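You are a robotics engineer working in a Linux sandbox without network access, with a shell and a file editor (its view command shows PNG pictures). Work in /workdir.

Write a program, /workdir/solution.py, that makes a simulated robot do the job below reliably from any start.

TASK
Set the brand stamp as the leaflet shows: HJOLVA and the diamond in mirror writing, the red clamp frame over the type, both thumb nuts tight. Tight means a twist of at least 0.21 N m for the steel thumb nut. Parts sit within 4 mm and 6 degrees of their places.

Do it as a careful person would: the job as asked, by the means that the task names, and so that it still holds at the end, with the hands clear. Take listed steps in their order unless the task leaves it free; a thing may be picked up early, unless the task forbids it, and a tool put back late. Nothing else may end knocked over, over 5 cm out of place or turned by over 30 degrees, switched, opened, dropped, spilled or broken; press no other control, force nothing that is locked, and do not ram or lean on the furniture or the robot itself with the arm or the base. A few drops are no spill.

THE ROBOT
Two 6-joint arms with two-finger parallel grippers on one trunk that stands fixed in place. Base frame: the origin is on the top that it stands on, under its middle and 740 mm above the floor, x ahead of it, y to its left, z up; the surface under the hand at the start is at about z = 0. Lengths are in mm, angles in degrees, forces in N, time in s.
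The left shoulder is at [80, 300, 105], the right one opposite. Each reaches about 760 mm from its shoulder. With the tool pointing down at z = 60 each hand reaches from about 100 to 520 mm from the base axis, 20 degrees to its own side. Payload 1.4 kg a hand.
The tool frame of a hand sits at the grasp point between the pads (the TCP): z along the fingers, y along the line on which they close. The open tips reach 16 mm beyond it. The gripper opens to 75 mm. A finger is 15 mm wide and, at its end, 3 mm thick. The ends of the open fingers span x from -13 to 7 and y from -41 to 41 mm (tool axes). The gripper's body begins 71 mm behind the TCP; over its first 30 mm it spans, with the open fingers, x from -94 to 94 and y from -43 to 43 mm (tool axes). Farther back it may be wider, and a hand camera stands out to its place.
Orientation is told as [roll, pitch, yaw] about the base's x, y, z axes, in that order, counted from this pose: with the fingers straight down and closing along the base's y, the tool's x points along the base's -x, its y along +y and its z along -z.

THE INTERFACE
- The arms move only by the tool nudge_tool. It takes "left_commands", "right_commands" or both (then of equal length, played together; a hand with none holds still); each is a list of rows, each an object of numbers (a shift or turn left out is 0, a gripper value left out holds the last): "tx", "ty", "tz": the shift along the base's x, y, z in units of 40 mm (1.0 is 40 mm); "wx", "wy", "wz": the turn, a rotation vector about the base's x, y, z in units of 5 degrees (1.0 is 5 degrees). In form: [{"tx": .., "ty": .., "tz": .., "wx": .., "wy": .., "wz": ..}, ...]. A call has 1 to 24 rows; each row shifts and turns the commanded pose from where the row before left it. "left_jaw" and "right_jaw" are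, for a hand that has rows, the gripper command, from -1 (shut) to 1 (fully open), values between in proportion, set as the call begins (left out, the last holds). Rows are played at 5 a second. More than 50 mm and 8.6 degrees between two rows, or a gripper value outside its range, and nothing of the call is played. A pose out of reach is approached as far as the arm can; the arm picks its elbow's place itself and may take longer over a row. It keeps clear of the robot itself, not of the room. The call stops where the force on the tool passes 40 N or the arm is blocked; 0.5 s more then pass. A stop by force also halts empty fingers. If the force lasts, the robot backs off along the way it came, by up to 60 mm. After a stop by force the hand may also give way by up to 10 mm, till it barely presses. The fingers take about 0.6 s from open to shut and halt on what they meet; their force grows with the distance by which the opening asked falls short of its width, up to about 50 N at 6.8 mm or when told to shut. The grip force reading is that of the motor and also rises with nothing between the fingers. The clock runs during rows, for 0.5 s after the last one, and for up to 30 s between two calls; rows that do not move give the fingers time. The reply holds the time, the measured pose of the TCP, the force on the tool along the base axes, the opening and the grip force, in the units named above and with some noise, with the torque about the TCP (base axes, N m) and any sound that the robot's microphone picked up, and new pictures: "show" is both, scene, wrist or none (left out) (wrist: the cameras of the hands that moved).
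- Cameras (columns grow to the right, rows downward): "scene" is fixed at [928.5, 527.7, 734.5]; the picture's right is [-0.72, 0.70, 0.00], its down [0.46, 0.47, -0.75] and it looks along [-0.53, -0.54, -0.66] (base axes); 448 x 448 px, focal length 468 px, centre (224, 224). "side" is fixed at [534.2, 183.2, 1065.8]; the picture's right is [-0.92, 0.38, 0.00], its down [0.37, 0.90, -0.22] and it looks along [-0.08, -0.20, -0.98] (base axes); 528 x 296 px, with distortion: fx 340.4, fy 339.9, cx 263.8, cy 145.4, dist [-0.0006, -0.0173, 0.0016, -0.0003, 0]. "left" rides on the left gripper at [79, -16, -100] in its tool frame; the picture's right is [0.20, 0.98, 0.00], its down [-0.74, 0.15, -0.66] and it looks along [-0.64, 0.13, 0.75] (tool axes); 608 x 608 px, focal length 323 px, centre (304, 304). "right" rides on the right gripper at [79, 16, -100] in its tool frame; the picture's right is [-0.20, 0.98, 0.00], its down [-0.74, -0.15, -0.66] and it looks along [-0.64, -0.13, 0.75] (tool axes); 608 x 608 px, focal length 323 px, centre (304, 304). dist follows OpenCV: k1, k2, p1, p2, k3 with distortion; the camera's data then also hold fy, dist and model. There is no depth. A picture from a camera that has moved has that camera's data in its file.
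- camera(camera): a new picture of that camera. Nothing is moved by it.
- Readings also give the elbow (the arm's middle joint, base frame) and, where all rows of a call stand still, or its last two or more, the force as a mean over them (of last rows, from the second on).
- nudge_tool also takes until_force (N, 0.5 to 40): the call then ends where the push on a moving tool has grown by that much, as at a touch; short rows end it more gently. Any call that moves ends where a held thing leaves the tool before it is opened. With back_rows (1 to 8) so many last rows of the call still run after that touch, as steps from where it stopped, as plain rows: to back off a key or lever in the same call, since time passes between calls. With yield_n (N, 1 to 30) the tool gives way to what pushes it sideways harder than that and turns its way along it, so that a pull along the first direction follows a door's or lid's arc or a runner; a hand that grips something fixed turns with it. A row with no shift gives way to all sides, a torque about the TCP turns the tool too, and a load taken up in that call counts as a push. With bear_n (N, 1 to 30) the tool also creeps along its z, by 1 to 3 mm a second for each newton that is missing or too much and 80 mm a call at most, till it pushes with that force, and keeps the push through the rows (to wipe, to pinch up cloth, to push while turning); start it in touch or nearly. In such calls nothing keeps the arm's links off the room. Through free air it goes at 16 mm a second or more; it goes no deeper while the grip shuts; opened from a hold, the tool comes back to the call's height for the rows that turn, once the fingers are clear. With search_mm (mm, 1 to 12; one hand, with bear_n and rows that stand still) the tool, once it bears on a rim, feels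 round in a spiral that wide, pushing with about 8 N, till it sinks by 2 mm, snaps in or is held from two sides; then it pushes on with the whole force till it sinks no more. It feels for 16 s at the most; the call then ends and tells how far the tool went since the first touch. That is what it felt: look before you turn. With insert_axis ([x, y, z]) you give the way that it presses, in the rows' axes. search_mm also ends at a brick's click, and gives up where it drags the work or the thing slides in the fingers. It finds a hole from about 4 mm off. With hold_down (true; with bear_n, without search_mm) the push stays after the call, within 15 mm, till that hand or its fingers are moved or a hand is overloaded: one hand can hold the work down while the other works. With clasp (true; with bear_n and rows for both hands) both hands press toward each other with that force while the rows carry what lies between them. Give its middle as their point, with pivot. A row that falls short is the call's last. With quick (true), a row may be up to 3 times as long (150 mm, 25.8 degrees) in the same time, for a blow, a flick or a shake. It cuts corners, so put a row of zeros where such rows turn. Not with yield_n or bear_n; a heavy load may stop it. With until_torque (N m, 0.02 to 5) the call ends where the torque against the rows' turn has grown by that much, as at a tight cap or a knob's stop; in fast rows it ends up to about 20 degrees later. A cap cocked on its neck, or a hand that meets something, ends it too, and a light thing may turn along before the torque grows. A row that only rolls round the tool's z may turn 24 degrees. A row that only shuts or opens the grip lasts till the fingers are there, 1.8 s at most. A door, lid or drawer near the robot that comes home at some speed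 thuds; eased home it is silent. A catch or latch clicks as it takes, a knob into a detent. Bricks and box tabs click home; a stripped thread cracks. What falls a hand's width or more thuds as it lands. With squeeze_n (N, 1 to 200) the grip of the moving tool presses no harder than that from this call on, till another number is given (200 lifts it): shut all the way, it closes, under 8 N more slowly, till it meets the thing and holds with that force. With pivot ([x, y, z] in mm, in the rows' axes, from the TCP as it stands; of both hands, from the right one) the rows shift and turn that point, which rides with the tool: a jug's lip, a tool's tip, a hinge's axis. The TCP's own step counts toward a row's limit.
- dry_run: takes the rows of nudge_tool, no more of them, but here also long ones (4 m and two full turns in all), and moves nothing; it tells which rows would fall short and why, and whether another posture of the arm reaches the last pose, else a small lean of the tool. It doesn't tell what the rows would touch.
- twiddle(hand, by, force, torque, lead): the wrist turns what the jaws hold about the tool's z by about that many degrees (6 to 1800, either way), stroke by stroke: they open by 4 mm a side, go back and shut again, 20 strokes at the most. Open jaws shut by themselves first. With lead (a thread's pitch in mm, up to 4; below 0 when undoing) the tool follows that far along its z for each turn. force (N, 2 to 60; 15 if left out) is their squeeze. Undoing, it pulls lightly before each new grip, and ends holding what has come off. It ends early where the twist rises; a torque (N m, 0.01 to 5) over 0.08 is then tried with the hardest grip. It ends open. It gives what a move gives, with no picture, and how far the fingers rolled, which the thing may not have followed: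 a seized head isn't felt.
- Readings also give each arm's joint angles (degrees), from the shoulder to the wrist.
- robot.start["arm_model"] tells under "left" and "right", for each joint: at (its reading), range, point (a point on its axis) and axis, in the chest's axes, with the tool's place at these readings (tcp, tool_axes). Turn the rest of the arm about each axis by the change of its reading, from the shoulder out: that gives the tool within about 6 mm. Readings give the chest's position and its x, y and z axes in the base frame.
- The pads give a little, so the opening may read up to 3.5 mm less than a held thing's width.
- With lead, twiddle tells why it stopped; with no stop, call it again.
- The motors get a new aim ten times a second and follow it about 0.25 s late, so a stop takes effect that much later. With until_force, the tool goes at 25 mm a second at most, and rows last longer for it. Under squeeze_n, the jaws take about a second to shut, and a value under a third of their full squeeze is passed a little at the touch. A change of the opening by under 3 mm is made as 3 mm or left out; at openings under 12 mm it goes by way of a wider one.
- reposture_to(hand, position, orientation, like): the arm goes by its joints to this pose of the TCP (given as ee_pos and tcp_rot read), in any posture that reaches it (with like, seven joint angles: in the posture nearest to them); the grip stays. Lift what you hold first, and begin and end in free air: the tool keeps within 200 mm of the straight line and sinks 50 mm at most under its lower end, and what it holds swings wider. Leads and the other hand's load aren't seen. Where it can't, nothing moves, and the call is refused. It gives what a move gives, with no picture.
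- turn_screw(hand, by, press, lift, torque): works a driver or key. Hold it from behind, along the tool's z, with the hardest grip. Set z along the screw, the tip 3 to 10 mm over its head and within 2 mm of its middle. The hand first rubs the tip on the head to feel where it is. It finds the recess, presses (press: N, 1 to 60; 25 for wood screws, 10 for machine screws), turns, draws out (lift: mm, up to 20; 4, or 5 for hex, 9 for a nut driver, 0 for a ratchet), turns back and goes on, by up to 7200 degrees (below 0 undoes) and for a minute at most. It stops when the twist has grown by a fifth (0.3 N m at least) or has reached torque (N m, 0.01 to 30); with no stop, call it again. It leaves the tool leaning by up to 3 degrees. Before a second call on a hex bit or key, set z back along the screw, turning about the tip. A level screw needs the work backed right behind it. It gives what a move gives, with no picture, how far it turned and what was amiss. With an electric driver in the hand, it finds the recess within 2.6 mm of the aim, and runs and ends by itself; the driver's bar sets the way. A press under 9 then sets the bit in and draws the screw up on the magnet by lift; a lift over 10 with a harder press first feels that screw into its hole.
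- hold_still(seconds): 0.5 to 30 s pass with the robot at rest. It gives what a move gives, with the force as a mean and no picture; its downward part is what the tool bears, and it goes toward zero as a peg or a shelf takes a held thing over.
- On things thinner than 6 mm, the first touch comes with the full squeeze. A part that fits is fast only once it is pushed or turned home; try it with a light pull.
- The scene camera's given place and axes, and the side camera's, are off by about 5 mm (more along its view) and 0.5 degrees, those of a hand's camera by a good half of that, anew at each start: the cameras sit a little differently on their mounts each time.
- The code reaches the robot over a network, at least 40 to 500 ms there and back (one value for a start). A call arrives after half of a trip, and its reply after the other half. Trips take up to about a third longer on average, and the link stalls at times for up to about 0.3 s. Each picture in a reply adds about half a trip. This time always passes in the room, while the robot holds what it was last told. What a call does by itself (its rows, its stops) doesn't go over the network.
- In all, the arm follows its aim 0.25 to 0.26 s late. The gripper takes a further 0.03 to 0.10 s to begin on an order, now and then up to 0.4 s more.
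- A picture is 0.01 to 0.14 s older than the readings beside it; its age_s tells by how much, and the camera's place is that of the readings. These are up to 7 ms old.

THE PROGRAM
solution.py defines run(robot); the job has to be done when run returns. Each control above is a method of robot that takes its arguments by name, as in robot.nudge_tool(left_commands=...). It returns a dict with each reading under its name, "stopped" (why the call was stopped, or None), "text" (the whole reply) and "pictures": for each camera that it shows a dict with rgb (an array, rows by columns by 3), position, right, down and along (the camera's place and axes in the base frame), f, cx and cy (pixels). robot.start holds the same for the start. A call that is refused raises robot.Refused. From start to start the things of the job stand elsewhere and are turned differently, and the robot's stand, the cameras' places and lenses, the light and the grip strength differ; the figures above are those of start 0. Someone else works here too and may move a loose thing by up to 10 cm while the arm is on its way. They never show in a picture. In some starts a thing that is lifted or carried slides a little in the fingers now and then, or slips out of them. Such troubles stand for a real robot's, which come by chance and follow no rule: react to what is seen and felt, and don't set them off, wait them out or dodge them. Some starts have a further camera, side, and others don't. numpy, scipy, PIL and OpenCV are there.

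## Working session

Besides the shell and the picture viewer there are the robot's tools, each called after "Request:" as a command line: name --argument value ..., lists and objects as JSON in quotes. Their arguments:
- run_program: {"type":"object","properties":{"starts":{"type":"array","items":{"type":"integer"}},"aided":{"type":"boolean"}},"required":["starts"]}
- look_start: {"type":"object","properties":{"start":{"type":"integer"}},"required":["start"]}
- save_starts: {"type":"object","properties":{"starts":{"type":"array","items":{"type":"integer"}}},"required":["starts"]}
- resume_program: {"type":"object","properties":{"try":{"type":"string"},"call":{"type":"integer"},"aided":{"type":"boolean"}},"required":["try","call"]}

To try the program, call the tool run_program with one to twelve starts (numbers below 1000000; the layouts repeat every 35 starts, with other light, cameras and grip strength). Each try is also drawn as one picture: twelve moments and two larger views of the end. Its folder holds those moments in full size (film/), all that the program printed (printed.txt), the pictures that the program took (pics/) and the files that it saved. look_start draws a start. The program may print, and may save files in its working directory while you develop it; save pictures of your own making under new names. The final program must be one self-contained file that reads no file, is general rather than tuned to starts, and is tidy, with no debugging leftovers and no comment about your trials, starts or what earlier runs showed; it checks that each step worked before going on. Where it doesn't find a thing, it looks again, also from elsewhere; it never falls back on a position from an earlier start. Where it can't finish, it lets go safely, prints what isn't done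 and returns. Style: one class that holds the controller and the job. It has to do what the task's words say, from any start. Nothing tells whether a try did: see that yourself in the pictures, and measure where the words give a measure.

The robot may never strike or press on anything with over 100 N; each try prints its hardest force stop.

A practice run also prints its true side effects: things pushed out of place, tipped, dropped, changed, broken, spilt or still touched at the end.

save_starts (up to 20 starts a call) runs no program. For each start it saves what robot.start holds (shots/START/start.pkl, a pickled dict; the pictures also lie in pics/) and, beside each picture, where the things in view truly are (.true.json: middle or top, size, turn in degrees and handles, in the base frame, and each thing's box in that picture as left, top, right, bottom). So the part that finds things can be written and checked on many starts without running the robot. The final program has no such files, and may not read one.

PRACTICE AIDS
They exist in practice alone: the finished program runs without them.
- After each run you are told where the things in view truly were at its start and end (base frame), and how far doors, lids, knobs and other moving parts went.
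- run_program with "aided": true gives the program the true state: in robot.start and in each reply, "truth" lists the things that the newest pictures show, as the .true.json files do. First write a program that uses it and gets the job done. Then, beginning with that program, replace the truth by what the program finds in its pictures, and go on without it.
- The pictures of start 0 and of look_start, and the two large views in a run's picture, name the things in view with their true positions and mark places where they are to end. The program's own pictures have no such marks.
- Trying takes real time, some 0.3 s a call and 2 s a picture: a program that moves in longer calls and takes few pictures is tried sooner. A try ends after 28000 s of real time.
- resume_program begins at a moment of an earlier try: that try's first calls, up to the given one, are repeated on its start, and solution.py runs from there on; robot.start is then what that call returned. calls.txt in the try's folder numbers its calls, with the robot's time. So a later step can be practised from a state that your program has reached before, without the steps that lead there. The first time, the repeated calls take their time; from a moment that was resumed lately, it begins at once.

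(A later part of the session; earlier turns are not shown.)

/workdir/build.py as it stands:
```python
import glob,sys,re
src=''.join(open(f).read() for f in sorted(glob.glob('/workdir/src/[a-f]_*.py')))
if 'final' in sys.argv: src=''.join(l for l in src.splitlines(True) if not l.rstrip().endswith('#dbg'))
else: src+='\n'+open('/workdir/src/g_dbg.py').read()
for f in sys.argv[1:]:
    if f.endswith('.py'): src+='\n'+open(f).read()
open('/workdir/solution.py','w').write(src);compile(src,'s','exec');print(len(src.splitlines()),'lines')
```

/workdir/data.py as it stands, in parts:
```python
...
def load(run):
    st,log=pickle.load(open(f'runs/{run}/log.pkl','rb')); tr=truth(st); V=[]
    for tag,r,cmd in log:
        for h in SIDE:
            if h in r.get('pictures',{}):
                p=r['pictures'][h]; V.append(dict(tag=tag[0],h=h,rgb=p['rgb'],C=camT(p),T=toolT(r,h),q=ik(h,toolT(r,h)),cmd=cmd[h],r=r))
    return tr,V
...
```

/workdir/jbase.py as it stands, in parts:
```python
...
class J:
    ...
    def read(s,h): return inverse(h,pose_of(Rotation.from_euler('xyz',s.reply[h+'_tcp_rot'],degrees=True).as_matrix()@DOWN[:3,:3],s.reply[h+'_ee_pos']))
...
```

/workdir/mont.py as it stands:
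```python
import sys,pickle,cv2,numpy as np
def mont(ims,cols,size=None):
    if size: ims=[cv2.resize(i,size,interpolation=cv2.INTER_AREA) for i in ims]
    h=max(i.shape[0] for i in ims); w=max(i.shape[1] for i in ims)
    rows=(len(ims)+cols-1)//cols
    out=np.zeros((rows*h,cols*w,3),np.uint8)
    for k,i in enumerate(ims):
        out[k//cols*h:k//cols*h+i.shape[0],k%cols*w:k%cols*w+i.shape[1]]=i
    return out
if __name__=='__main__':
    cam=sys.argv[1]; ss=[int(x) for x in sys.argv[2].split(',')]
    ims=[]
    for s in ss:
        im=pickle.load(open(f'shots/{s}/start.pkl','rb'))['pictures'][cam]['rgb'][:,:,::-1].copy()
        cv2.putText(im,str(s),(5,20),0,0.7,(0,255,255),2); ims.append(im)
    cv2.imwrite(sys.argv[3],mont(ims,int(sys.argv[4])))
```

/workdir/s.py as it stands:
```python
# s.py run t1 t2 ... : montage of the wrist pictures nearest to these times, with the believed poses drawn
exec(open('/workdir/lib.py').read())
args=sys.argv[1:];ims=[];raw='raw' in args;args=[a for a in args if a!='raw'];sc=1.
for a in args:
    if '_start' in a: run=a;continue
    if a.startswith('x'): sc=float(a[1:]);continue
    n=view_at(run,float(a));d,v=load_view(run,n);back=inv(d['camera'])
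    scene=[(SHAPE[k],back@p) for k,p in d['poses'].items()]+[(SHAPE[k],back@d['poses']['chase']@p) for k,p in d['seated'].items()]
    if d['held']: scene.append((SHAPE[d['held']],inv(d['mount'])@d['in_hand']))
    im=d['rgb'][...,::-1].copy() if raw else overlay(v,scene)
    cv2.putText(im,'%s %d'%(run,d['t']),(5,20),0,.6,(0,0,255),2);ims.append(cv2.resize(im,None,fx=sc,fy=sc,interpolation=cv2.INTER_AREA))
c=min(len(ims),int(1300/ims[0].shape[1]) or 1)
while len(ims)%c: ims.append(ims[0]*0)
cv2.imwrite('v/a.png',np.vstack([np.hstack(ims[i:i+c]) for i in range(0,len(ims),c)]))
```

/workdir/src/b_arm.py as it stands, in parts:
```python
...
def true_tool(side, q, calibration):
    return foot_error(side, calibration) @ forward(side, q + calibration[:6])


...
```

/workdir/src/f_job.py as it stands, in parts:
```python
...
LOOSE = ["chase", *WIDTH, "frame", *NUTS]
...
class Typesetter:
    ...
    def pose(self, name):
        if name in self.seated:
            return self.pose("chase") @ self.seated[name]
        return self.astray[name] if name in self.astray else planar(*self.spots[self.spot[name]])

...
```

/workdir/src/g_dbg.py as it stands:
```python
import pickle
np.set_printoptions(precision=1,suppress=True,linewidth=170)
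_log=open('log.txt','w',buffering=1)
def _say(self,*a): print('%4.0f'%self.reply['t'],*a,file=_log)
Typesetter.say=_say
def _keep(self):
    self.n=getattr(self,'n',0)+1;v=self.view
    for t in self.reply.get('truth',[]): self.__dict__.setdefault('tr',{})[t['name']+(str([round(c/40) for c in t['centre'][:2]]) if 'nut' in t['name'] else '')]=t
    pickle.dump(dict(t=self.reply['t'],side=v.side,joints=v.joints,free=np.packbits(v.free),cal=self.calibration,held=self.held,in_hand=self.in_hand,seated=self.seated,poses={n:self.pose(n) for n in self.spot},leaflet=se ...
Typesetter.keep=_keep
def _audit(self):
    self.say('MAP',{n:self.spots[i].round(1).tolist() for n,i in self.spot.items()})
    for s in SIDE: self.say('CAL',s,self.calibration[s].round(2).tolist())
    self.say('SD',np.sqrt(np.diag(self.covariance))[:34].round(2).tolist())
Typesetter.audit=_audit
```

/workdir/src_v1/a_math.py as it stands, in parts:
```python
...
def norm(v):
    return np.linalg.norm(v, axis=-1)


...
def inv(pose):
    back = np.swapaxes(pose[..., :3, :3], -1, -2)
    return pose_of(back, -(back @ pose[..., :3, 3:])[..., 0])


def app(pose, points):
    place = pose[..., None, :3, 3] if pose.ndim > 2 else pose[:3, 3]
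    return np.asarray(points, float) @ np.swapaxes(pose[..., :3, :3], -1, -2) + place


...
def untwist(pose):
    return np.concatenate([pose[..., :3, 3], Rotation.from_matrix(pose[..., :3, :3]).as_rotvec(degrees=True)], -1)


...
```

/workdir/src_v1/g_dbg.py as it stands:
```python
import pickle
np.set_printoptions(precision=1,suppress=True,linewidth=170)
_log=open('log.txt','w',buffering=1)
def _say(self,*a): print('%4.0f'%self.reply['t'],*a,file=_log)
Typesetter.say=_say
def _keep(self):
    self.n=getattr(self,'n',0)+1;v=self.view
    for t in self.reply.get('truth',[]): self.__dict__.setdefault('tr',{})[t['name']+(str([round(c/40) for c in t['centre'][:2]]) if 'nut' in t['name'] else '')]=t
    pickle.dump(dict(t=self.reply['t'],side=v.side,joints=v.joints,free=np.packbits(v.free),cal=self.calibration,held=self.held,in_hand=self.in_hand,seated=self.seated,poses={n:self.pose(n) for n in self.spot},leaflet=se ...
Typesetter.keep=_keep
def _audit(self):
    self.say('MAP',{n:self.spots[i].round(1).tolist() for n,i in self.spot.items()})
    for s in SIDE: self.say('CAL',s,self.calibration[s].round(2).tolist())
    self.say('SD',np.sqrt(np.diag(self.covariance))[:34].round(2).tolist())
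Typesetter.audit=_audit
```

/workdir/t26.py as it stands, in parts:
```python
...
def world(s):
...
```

View /workdir/v/a.png

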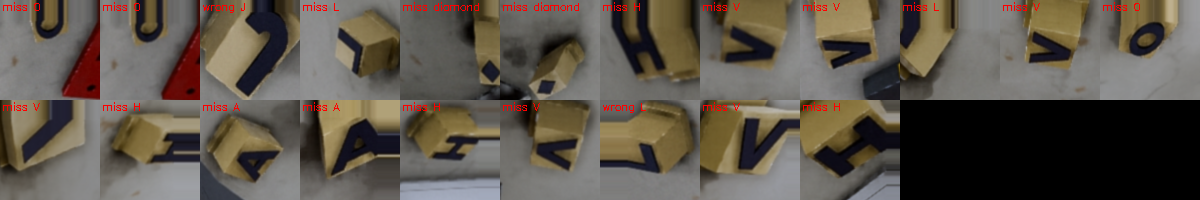

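```bash
cd /workdir && grep -n " 58[4-9]\| 59[0-9]" runs/018_start2/calls.txt | cut -c1-220 | head -12; grep -A50 "TROUBLE the right" runs/018_start2/log.txt | cut -c1-120 | head -24; python3 - <<'EOF'
import pickle,glob
for f in sorted(glob.glob('/workdir/runs/018_start2/v*.pkl')):
    d=pickle.load(open(f,'rb'))
    if d['t']>592:
        for t in d['truth']:
            if 'letter j' in t['name']: print(d['t'],t);raise SystemExit
EOF
rm -f v/a.png; python3 s.py raw x0.7 018_start2 580 598 603 608 613 619
```

```text
301:301 584.3 s nudge_tool
302:302 586.1 s nudge_tool
303:303 589.1 s nudge_tool
304:304 591.7 s nudge_tool
305:305 592.5 s reposture_to
306:306 593.5 s nudge_tool
307:307 594.5 s nudge_tool
308:308 597.7 s nudge_tool
309:309 598.5 s nudge_tool
 592 TROUBLE the right arm was stopped: stopped in row 7 (right hand): the held thing left the tool; the commanded pose 
 598 look right
 598   no nut 1 q 0.90 n 52 [1.  0.5]
 598   saw chase q 0.99 n 160 s 3 
 598   saw frame q 1.00 n 154 s 4 
 604 look right
 604   saw chase q 1.00 n 100 s 2 
 604   saw frame q 1.00 n 137 s 1 
 609 look right
 609   saw chase q 1.00 n 191 s 3 
 609   saw frame q 0.99 n 184 s 1 
 609   saw nut 2 q 0.98 n 52 s 1 
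 616 look right
 616   saw chase q 0.98 n 219 s 1 
 616   saw frame q 1.00 n 106 s 2 
 621 look right
 621   saw chase q 0.96 n 67 s 1 
 621   saw frame q 0.98 n 130 s 2 
 621   saw nut 2 q 1.00 n 52 s 4 
 627 look right
 627   saw H q 1.00 n 28 s 3 
 627   saw frame q 1.00 n 43 s 2 
 627   saw nut 1 q 0.98 n 52 s 2 
 634 look right
598.5 {'name': 'letter j type', 'centre': [208.0, 58.0, 15.0], 'size': [20.0, 34.0, 36.0], 'yaw': -95.0, 'tilt': 99, 'foot_top_z': [-4.0, 35.0]}
```

View /workdir/v/a.png

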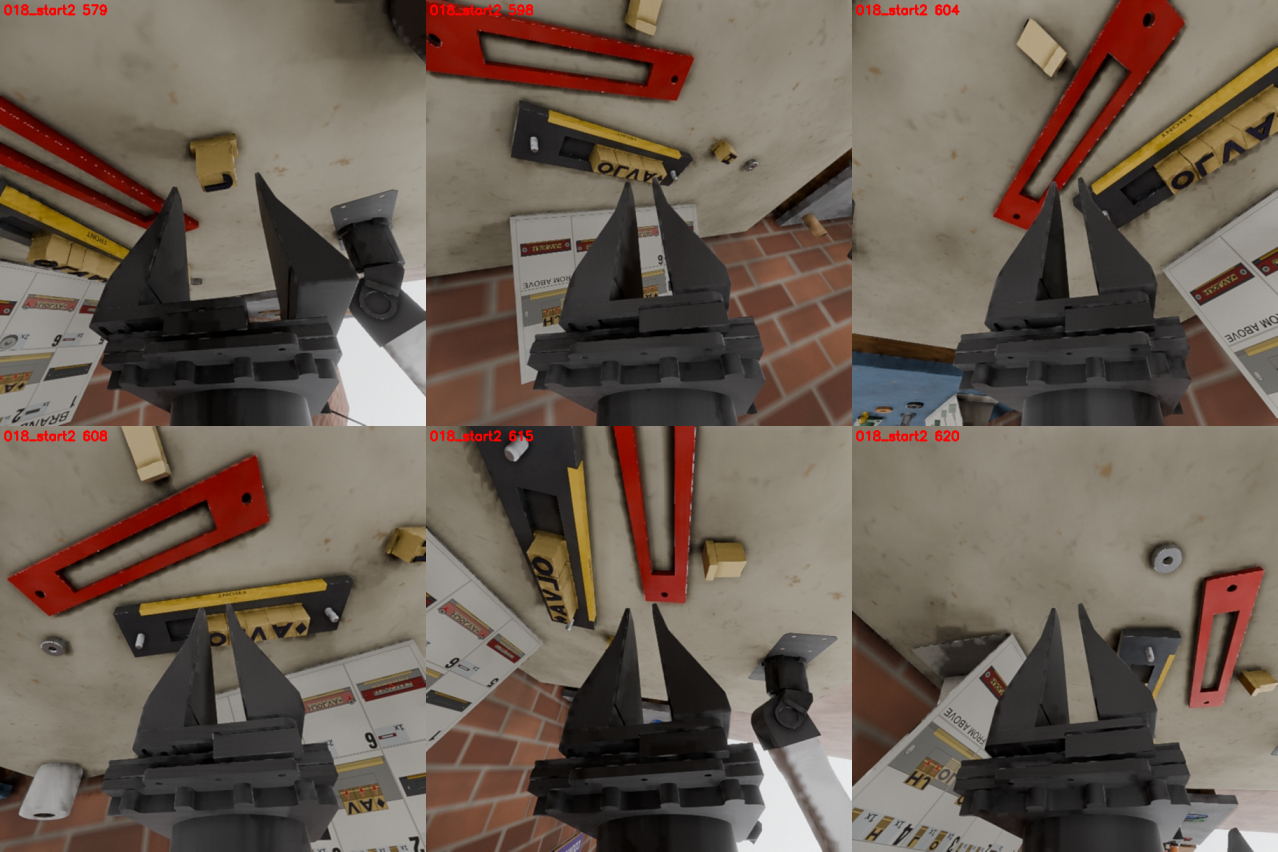

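```bash
cd /workdir && for s in 34 13 14; do echo "== $s"; grep -B4 "TROUBLE the fingers did not get hold" runs/018_start$s/log.txt | cut -c1-140; done; echo == 5; grep -v "saw\|no nut" runs/018_start5/log.txt | grep -A62 "PLAN frame" | cut -c1-120 | head -75
```

```text
== 34
 948   stroke 17 [0.01, 0.07, 0.11] [ 2.3  1.1  1.1 -0.7  0.4 -1.4]
 959   stroke 18 [0.0, 0.08, 0.11] [ 4.5  0.8  1.9 -0.7  0.8 -1.4]
 970   stroke 19 [0.05, 0.04, 0.07] [ 2.3  1.   0.7 -0.7  0.2 -1.4]
 982   stroke 20 [0.0, 0.03, 0.07] [ 0.9  0.8 -0.8 -0.9  0.  -1.2]
 991 TROUBLE the fingers did not get hold of the nut 1
--
1003 look right
1003   no chase q 1.00 n 17 [0.  0.8]
1003   no chase q 0.94 n 18 [0.  0.7]
1003   chase [0. 0. 0.] 0.00 None
1014 TROUBLE the fingers did not get hold of the nut 1
--
1026 look right
1026   no chase q 1.00 n 17 [0.  0.8]
1026   no chase q 0.94 n 18 [0.1 0.7]
1026   chase [0. 0. 0.] 0.00 None
1038 TROUBLE the fingers did not get hold of the nut 1
== 13
 968   saw nut 2 q 0.94 n 52 s 5 
 974 look left
 980   pre [ 1.8  2.1  0.1 -0.1  0.3 -0.1]
 982   shut 0.0
 982 TROUBLE the fingers did not get hold of the nut 2
== 14
 993   stroke 14 [0.03, 0.12, 0.08] [ 9.   0.4 -0.6 -0.4  2.  -2.1]
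1008   stroke 15 [-0.02, 0.13, 0.12] [ 4.8  0.4 -1.8 -0.9  1.2 -1.7]
1019   STOP the left arm was stopped: stopped in row 4 (left hand): the torque grew by the amount asked; the commanded pose is now the measu
1019   stroke 16 [-0.1, -0.01, 0.08] [ -2.8  -8.9   7.  -53.8  -0.5 -95.7]
1028 TROUBLE the fingers did not get hold of the nut 1
== 5
 561 PLAN frame 5.1 left [ -1.9   0.   18.5 -15.7   0.  179.3] 0.0 [np.float64(75.0), True]
 566 look left
 572 look left
 576   pre [ 0.7 -0.2  1.1  0.2  0.1  0.1]
 578   shut 53.5
 582 FIT frame
 590 look left
 590   no frame q 0.68 n 144 [0.4 0.9]
 590   chase [0.5 0.9 0.9] 0.16 88
 604   hover [-1.4 -5.5 54.2  9.8  0.1  0. ]
 610   wall [-2.8  0.7 38.7  9.4  0.  -0.1]
 616   down [-2.8  0.4 37.4 -0.1  0.  -0. ]
 621   down [-2.3 -0.3 36.9 -0.2  0.  -0.2]
 626   down [-1.9 -0.3 37.  -0.1 -0.1 -0.2]
 631   down [-1.8 -0.3 36.8 -0.1 -0.1 -0.3]
 631 TROUBLE the frame does not go down
 635 FIT frame
 637 look left
 637   no frame q 0.69 n 142 [0.3 0.9]
 637   chase [1.1 1.4 1.1] 0.18 92
 651   hover [-1.5 -3.7 54.8 10.3 -0.   0.1]
 657   wall [-1.9  0.2 38.4  9.3 -0.2  0.1]
 662   down [-3.  -0.  37.  -0.1 -0.3  0.1]
 668   down [-2.9 -0.4 36.8 -0.2 -0.3 -0. ]
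 672   down [-2.5 -0.5 36.8 -0.2 -0.3 -0. ]
 678   down [-3.  -0.1 36.7 -0.1 -0.4  0.1]
 678 TROUBLE the frame does not go down
 681 FIT frame
 684 look left
 684   chase [-1.6 -0.9  1.3] 0.09 90
 694   hover [-1.2 -4.4 52.7 10.   0.2 -0.2]
 700   wall [-3.3  0.7 39.   9.4 -0.  -0. ]
 706   down [-2.9 -0.1 36.8 -0.  -0.5  0.1]
 711   down [-3.5 -0.2 36.7 -0.1 -0.5  0. ]
 716   down [-3.2 -0.4 36.7 -0.1 -0.5  0.1]
 721   down [-3.2 -0.3 36.6 -0.1 -0.6  0.1]
 721 TROUBLE the frame does not go down
 725 FIT frame
 727 look left
 727   no frame q 0.67 n 143 [0.4 0.9]
 727   chase [-0.2 -0.1  0.7] 0.10 91
 742   hover [-1.9 -3.5 54.8 10.2  0.   0. ]
 747   wall [-2.6  0.7 39.5  9.8 -0.3 -0.2]
 753   down [-2.8  0.4 37.6  0.  -0.7 -0.1]
 758   down [-2.3 -0.4 37.4 -0.1 -0.6 -0.2]
 763   down [-2.5 -0.2 37.4 -0.1 -0.7 -0.2]
 768   down [-1.8 -0.4 37.4  0.  -0.7 -0.3]
 768 TROUBLE the frame does not go down
 772 FIT frame
 774 look left
 774   no frame q 0.68 n 142 [0.4 0.9]
 774   chase [-0.4 -0.7  0.5] -0.01 91
 788   hover [-0.4 -3.5 54.7 10.3 -0.1 -0.2]
 794   wall [-1.3  0.8 37.5  9.9 -0.4  0.1]
 800   down [-1.8 -0.6 26.7 -0.4 -0.2 -0. ]
 802   down [-1.6 -1.  17.2 -0.1 -0.9  0.1]
 809 look left
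 809   chase [0.2 0.5 1.4] 0.06 183
 809   seat frame [ 0.7 -1.3  1.5 -0.8 -0.8  0. ] q 0.78 n 140 ray -1.5
 809 PLAN nut 1 3.4 left [ -1.    1.7  18.5  -5.2  -9.1 -59.8] 0.0 [np.float64(52.0), True]
 818 look left
 818   no chase q 1.00 n 15 [0.3 0.7]
 823 look left
```

```bash
cd /workdir && for s in 1 9 14; do echo "== $s"; grep -B9 "TROUBLE the chase" runs/018_start$s/log.txt | grep -v "no nut"| cut -c1-140; done; grep -B12 "TROUBLE the V was" runs/018_start2/log.txt | cut -c1-140
```

```text
== 1
 658 FIT frame
 663 look right
 663   in hand [ 0.  -0.  -0.1 -0.5 -0.  -0.4] q 0.98 n 183
 663   saw nut 2 q 0.93 n 56 s 38 
 663   no chase q 0.95 n 38 [0. 1.]
 669 look right
 669   in hand [ 0.1 -0.3  0.4 -1.4 -0.5 -0.1] q 0.98 n 92
 669   saw chase q 1.00 n 204 s 2 
 669   saw nut 1 q 1.00 n 54 s 3 
 669 TROUBLE the chase was not seen under the hand
== 9
 100   saw diamond q 0.99 n 84 s 1 
 105   pre [ 1.  -0.2  1.  -0.1  0.2 -0.2]
 107   shut 25.5
 110 FIT diamond
 115 look left
 115   in hand [-0.6 -0.2  1.4 -0.3 -1.   0. ] q 0.87 n 55
 115   saw O q 0.97 n 93 s 2 
 115   saw A q 0.95 n 58 s 2 
 115   saw chase q 0.87 n 121 s 1080 [385.9 -27.9   2.7   0.5   0.8  89.4]
 115 TROUBLE the chase has been moved
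--
 798   shut 26.5
 802 FIT nut 1
 806 look right
 806   in hand [ 3.3  0.9 -2.4  0.6 -1.4 -0. ] q 0.89 n 45
 806   no chase q 0.97 n 31 [0.3 0.9]
 806   no chase q 1.00 n 31 [0.3 0.9]
 811 look right
 811   saw chase q 1.00 n 115 s 3 
 811 TROUBLE the chase was not seen under the hand
--
1201   shut 26.8
1204 FIT nut 2
1208 look left
1208   in hand [ 3.3 -2.  -3.  -0.4 -1.1  0. ] q 1.00 n 42
1208   no chase q 1.00 n 28 [0.3 0.9]
1208   no chase q 1.00 n 28 [0.3 0.9]
1212 look left
1212   in hand [ 0.4 -0.3 -0.3 -0.2 -0.3  0. ] q 0.94 n 36
1212   saw chase q 0.99 n 137 s 14 
1212 TROUBLE the chase was not seen under the hand
== 14
 530   shut 53.5
 533 FIT frame
 535 look left
 535   in hand [-0.3 -0.1  0.1  0.5 -0.3  0.2] q 0.91 n 176
 535   no chase q 0.72 n 78 [0.  0.7]
 535   no chase q 0.76 n 78 [0.  0.6]
 541 look left
 541   in hand [ 0.   0.1  0.1  0.6 -0.1  0. ] q 0.93 n 102
 541   saw chase q 0.99 n 194 s 9 
 541 TROUBLE the chase was not seen under the hand
 336   saw H q 1.00 n 77 s 5 
 336   saw nut 1 q 0.94 n 52 s 3 
 340 look left
 340   saw H q 0.98 n 59 s 4 
 340   saw chase q 0.90 n 105 s 1 
 345 look left
 345   saw H q 1.00 n 49 s 4 
 345   saw nut 1 q 0.98 n 53 s 13 
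 348 look left
 348   saw V q 0.99 n 78 s inf [ 258.9  237.5    0.1    0.    -0.4 -153.9]
 348   saw H q 1.00 n 51 s 3 
 348   saw chase q 1.00 n 84 s 2 
 348 TROUBLE the V was not seen under the hand
```

```bash
cd /workdir && rm -f v/a.png; python3 s.py x0.7 018_start5 590 809 018_start34 1003 018_start9 115 806 018_start14 535; grep -A12 "TROUBLE the fingers did not get hold" runs/018_start34/log.txt | grep -v "no chase" | tail -14 | cut -c1-120; grep "STROKE" runs/018_start34/log.txt
```

```text
1023 STROKE nut 1 48.9 ['right', 38, np.int64(592), np.int64(520)]
1026 look right
1026   chase [0. 0. 0.] 0.00 None
1038 TROUBLE the fingers did not get hold of the nut 1
1047 STROKE nut 1 52.9 ['right', 38, np.int64(592), np.int64(520)]
1049 look right
1049   chase [0. 0. 0.] 0.00 None
1064   stroke 0 [0.03, 0.06, 0.09] [ 1.7  0.8  0.9 -0.5  0.2 -1.5]
1076   stroke 1 [-0.01, 0.04, 0.07] [ 3.6  1.7 -0.8 -0.4  0.1 -1.7]
1087   stroke 2 [-0.04, 0.06, 0.08] [ 1.9  1.5 -1.9 -0.5 -0.1 -1.6]
1098   stroke 3 [-0.02, 0.08, 0.11] [ 2.5  1.   1.2 -0.7  0.  -1.5]
1110   stroke 4 [0.02, 0.06, 0.12] [ 1.2  1.2 -0.3 -0.6 -0.1 -1.4]
1123   stroke 5 [0.07, 0.11, 0.11] [ 1.6  1.   0.8 -0.8  0.  -1.2]
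1134   stroke 6 [-0.05, 0.02, 0.04] [-2.4  1.6 -3.2 -0.7 -0.8 -1.8]
 731 STROKE nut 1 40.9 ['right', 38, np.int64(592), np.int64(520)]
1000 STROKE nut 1 44.9 ['right', 38, np.int64(592), np.int64(520)]
1023 STROKE nut 1 48.9 ['right', 38, np.int64(592), np.int64(520)]
1047 STROKE nut 1 52.9 ['right', 38, np.int64(592), np.int64(520)]
1247 STROKE nut 2 17.0 ['right', 10, np.int64(296), np.int64(120)]
```

View /workdir/v/a.png

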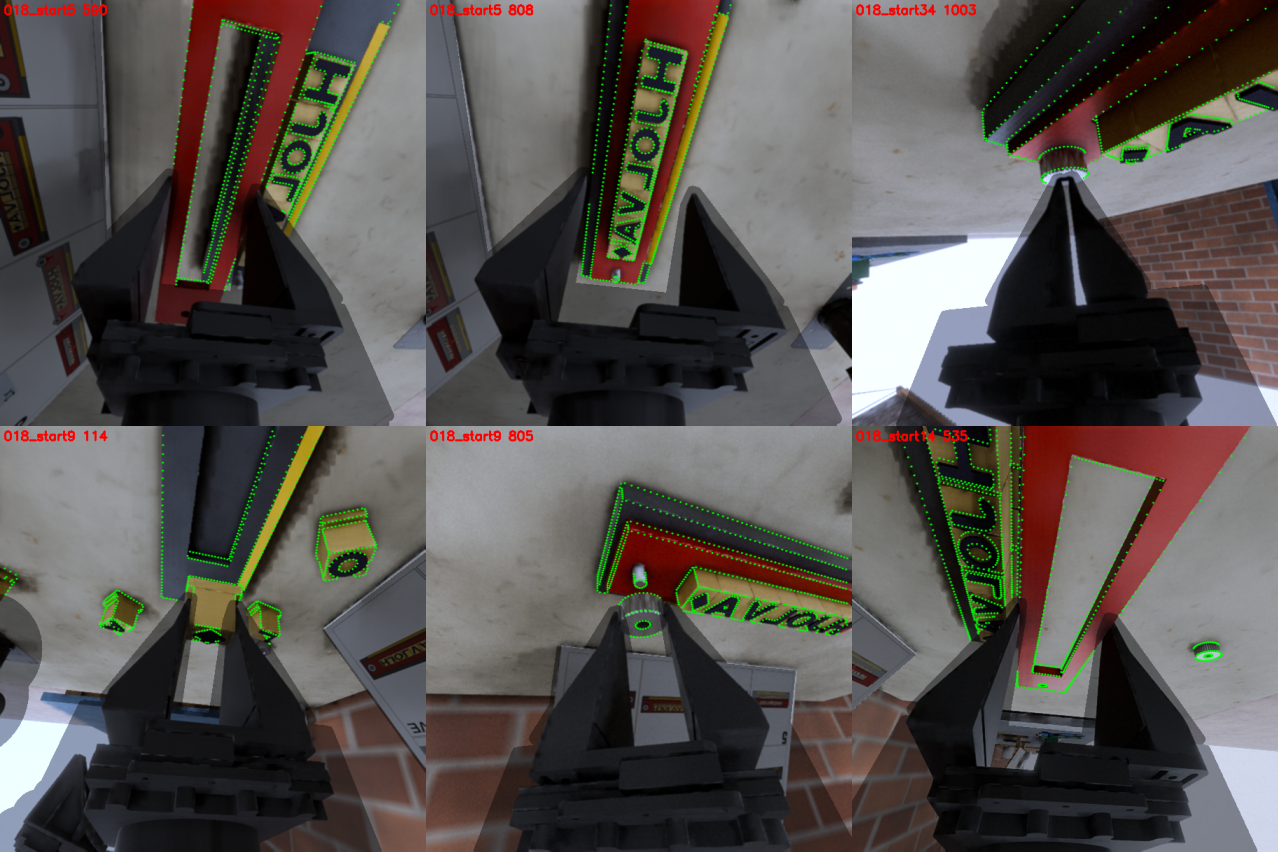

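```bash
cd /workdir && python3 - <<'EOF'
exec(open('/workdir/lib.py').read())
for f in sorted(glob.glob('/workdir/runs/018_start34/v*.pkl')):
    d=pickle.load(open(f,'rb'))
    if 725<d['t']<1260:
        tool=true_tool(d['side'],d['joints'],d['cal'][d['side']]);nut=d['poses']['chase']@d['seated']['nut 1']
        print(d['t'],d['width'],untwist(inv(nut)@tool)[:3],d['seated']['nut 1'][2,3],[t['centre'] for t in d['truth'] if 'nut' in t['name']],d['joints'],nut[:3,3])
EOF
awk '$2>978 && $2<1016' runs/018_start34/calls.txt | tr '\n' ';'; grep -A28 " 731 STROKE" runs/018_start34/log.txt | cut -c1-100
```

```text
731.2 36.6 [ 1.67  0.7  52.11] 34.5 [[587.0, -81.0, 41.0], [242.0, 128.0, 6.0]] [22.02 45.99 56.21 41.73  0.39  0.78] [587.02 -82.34  34.5 ]
735.1 36.6 [10.32 18.88 55.77] 34.5 [[587.0, -81.0, 41.0], [242.0, 128.0, 6.0]] [ 16.07  50.45  46.02  55.55  23.25 -31.46] [587.   -82.39  34.5 ]
1003.0 4.2 [ 2.7   3.88 29.37] 29.25 [[587.0, -82.0, 35.0], [242.0, 128.0, 6.0]] [ 17.13  53.46  48.01  50.33  24.35 -31.96] [587.   -82.39  29.25]
1025.6 4.2 [ 2.56  4.   29.54] 29.25 [[587.0, -82.0, 35.0], [242.0, 128.0, 6.0]] [ 17.09  53.82  47.24  50.96  24.49 -32.12] [587.   -82.39  29.25]
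1049.4 36.9 [ 9.37 18.   57.91] 29.25 [[587.0, -82.0, 35.0], [242.0, 128.0, 6.0]] [ 16.07  50.73  46.28  55.04  23.59 -31.87] [587.   -82.39  29.25]
1200.0 36.6 [ 1.55  2.39 64.43] 27.0 [[587.0, -82.0, 33.0], [242.0, 128.0, 6.0]] [ 19.46  48.15  50.98  46.85  12.58 -14.35] [587.   -82.39  27.  ]
1205.7 51.6 [ 330.49 -230.45   56.6 ] 27.0 [[587.0, -82.0, 33.0], [242.0, 128.0, 6.0]] [66.02 32.08 73.55 56.41 -1.84  7.01] [587.   -82.39  27.  ]
1211.6 51.6 [ 325.95 -237.57   19.44] 27.0 [[587.0, -82.0, 33.0], [242.0, 128.0, 6.0]] [66.18 35.42 76.7  50.4  -2.92  9.28] [586.99 -82.39  27.  ]
1225.2 26.7 [239.88  -0.51  58.38] 27.0 [[587.0, -82.0, 33.0], [350.0, -105.0, 73.0]] [ 33.83   9.95 103.84  48.42  -3.81  10.22] [586.98 -82.38  27.  ]
1247.4 36.6 [239.89  -0.54  65.15] 27.0 [[587.0, -82.0, 33.0], [348.0, -106.0, 41.0]] [ 33.55   9.51 102.83  49.65  -3.41  10.96] [586.98 -82.39  27.  ]
1253.7 36.6 [233.95   3.71  65.59] 27.0 [[587.0, -82.0, 33.0], [348.0, -106.0, 41.0]] [ 34.03  20.47  87.61  75.15  10.21 -85.02] [586.99 -82.38  27.  ]
538 981.6 s nudge_tool;539 982.8 s nudge_tool;540 986.0 s nudge_tool;541 987.1 s nudge_tool;542 988.2 s nudge_tool;543 991.0 s nudge_tool;544 992.1 s nudge_tool;545 998.1 s nudge_tool;546 1000.4 s nudge_tool;547 1001.9 s nudge_tool;548 1002.1 s dry_run;549 1003.0 s nudge_tool;550 1004.9 s nudge_tool;551 1006.0 s nudge_tool;552 1007.3 s nudge_tool;553 1008.3 s nudge_tool;554 1010.0 s nudge_tool;555 1011.0 s nudge_tool;556 1012.1 s nudge_tool;557 1013.8 s nudge_tool;558 1014.8 s nudge_tool; 731 STROKE nut 1 40.9 ['right', 38, np.int64(592), np.int64(520)]
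 735 look right
 735   no chase q 1.00 n 15 [0.  0.8]
 735   no chase q 0.93 n 15 [0.  0.8]
 735   chase [0. 0. 0.] 0.00 None
 749   stroke 0 [-0.05, 0.03, 0.1] [ 0.4  0.9  0.3 -0.8 -0.5 -0.9]
 762   stroke 1 [0.0, 0.03, 0.11] [ 1.9  0.7 -1.  -0.6  0.  -0.6]
 773   stroke 2 [0.0, 0.06, 0.07] [ 4.1  0.9  0.1 -0.9  0.7 -1.3]
 786   stroke 3 [-0.04, 0.11, 0.07] [ 7.8  0.7  2.8 -1.   1.2 -1.1]
 797   stroke 4 [-0.06, 0.07, 0.1] [ 1.1  0.9  0.1 -0.8  0.3 -0.9]
 809   stroke 5 [-0.09, 0.05, 0.1] [-1.1  0.7 -1.  -0.8 -0.4 -0.8]
 821   stroke 6 [-0.07, 0.06, 0.06] [ 1.5  0.8 -1.2 -0.9 -0.1 -1.2]
 832   stroke 7 [-0.13, 0.03, 0.09] [-1.1  1.  -0.2 -0.9 -0.4 -1.1]
 844   stroke 8 [0.02, 0.03, 0.07] [ 0.9  0.8  0.4 -0.9 -0.1 -1. ]
 856   stroke 9 [0.04, 0.03, 0.1] [ 3.2  0.9  2.3 -0.6  0.7 -0.6]
 868   stroke 10 [-0.09, 0.07, 0.09] [-1.4  0.9  0.3 -0.8 -0.4 -0.7]
 879   stroke 11 [-0.04, 0.11, 0.05] [ 1.3  0.9  1.2 -0.9  0.  -1. ]
 891   stroke 12 [0.0, -0.04, 0.09] [ 3.2  1.   0.3 -0.6  0.2 -1.1]
 902   stroke 13 [0.12, 0.14, 0.13] [ 6.2  0.9  3.1 -0.9  1.2 -1.3]
 914   stroke 14 [-0.05, 0.03, 0.07] [-2.3  1.3 -0.3 -0.7 -0.2 -1.2]
 925   stroke 15 [0.02, 0.06, 0.07] [-2.3  0.9 -0.9 -0.7 -0.3 -1. ]
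 936   stroke 16 [-0.09, 0.04, 0.07] [-2.6  0.9 -0.4 -0.8 -0.6 -1.1]
 948   stroke 17 [0.01, 0.07, 0.11] [ 2.3  1.1  1.1 -0.7  0.4 -1.4]
 959   stroke 18 [0.0, 0.08, 0.11] [ 4.5  0.8  1.9 -0.7  0.8 -1.4]
 970   stroke 19 [0.05, 0.04, 0.07] [ 2.3  1.   0.7 -0.7  0.2 -1.4]
 982   stroke 20 [0.0, 0.03, 0.07] [ 0.9  0.8 -0.8 -0.9  0.  -1.2]
 991 TROUBLE the fingers did not get hold of the nut 1
1000 STROKE nut 1 44.9 ['right', 38, np.int64(592), np.int64(520)]
1003 look right
```

```bash
cd /workdir && export OMP_NUM_THREADS=1 OPENBLAS_NUM_THREADS=1 && python3 build.py && cat > t39.py <<'EOF'
__name__='x';exec(open('/workdir/t26.py').read())
def far(p): return min(norm(p[:2]-[60,300]),norm(p[:2]-[60,-300]))
o=[]
for s in range(35):
    j=world(s);c=j.pose('chase')
    st=sorted(far(app(c,[x,0,0])) for x in(-120,120));pp=sorted(((far(j.pose(n)[:3,3]),n) for n in LOOSE[1:]),reverse=True)
    o.append('%d: studs %d %d parts %s'%(s,*st,' '.join('%s %d'%(n[:3],d) for d,n in pp if d>560)))
print('\n'.join(o))
EOF
python3 t39.py | paste - - | column -t -s $'\t'; python3 t26.py "[0,3,23,32,10,18,34]"
```

```text
1823 lines
0 d:r-30o5 A:r-45 V:l-30>r-38 L:r0~>r-45o3 O:FAIL the place J:FAIL the place H:FAIL the place f:r-45 n1:FAIL the place n2:r-38[r30 120] 2s
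3 d:l-45o8 A:r-10>r-50 V:r-20>l-50o2 L:FAIL the place O:FAIL the place J:FAIL the place H:FAIL the place f:l0>l-45 n1:FAIL the place n2:l-38[l38 96] 2s
23 d:r-30 A:l-20>r-20 V:FAIL the V is  L:r-10>r-20 O:r-20 J:r-20 H:r-30 f:r-20 n1:FAIL the nut 1 n2:r-10[r10 176] 3s
32 d:r-30 A:r-10>r-20 V:l-20>r-20 L:l-10>r-20 O:FAIL the O is  J:r-10 H:r-38>r-10 f:r-20 n1:FAIL the nut 1 n2:r-30[r10 176] 4s
10 d:l-30>l-10 A:l-20>l-10 V:r-10~>l-10 L:l-50>l-10 O:r-10>l-10 J:l-10>l-10~ H:l-10 f:l-20 n1:l-10[l10 176] n2:r-30[l20 152] 5s
18 d:r-20o3 A:r-10>r-20~ V:r-50s-13>r-20 L:l-30 O:r-38 J:r-10>r-20 H:r-50s-25>r-10 f:r-30 n1:l-38[r30 104] n2:r-20[r10 176] 4s
34 d:r0>r-30 A:r-10>r-30 V:r-30>r-20 L:r0>r-20 O:r-45s13>r-20 J:l-10>r-20 H:l-38~ f:r-30 n1:r-38[r38 88] n2:r-20[r10 176] 5sbash: column: command not found
```

```bash
cd /workdir && export OMP_NUM_THREADS=1 OPENBLAS_NUM_THREADS=1 && python3 t39.py | tr '\n' '|'
```

```text
0: studs 495 713 parts O 632 A 604|1: studs 350 392 parts |2: studs 381 396 parts |3: studs 557 773 parts |4: studs 297 353 parts |5: studs 353 436 parts |6: studs 345 394 parts |7: studs 351 381 parts |8: studs 219 226 parts |9: studs 351 401 parts |10: studs 233 434 parts L 638 dia 566|11: studs 389 403 parts |12: studs 382 452 parts |13: studs 343 377 parts |14: studs 389 502 parts H 575|15: studs 352 442 parts H 606|16: studs 335 382 parts |17: studs 359 396 parts |18: studs 314 517 parts H 662 V 644 O 581|19: studs 339 412 parts |20: studs 362 390 parts |21: studs 334 437 parts |22: studs 315 417 parts dia 571|23: studs 314 553 parts V 700 nut 660|24: studs 356 452 parts |25: studs 335 440 parts |26: studs 312 487 parts |27: studs 300 355 parts |28: studs 318 391 parts |29: studs 401 472 parts O 627|30: studs 445 519 parts V 593|31: studs 363 427 parts |32: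 studs 297 519 parts nut 758 O 749 H 597|33: studs 350 370 parts |34: studs 347 570 parts O 649 H 571|
```

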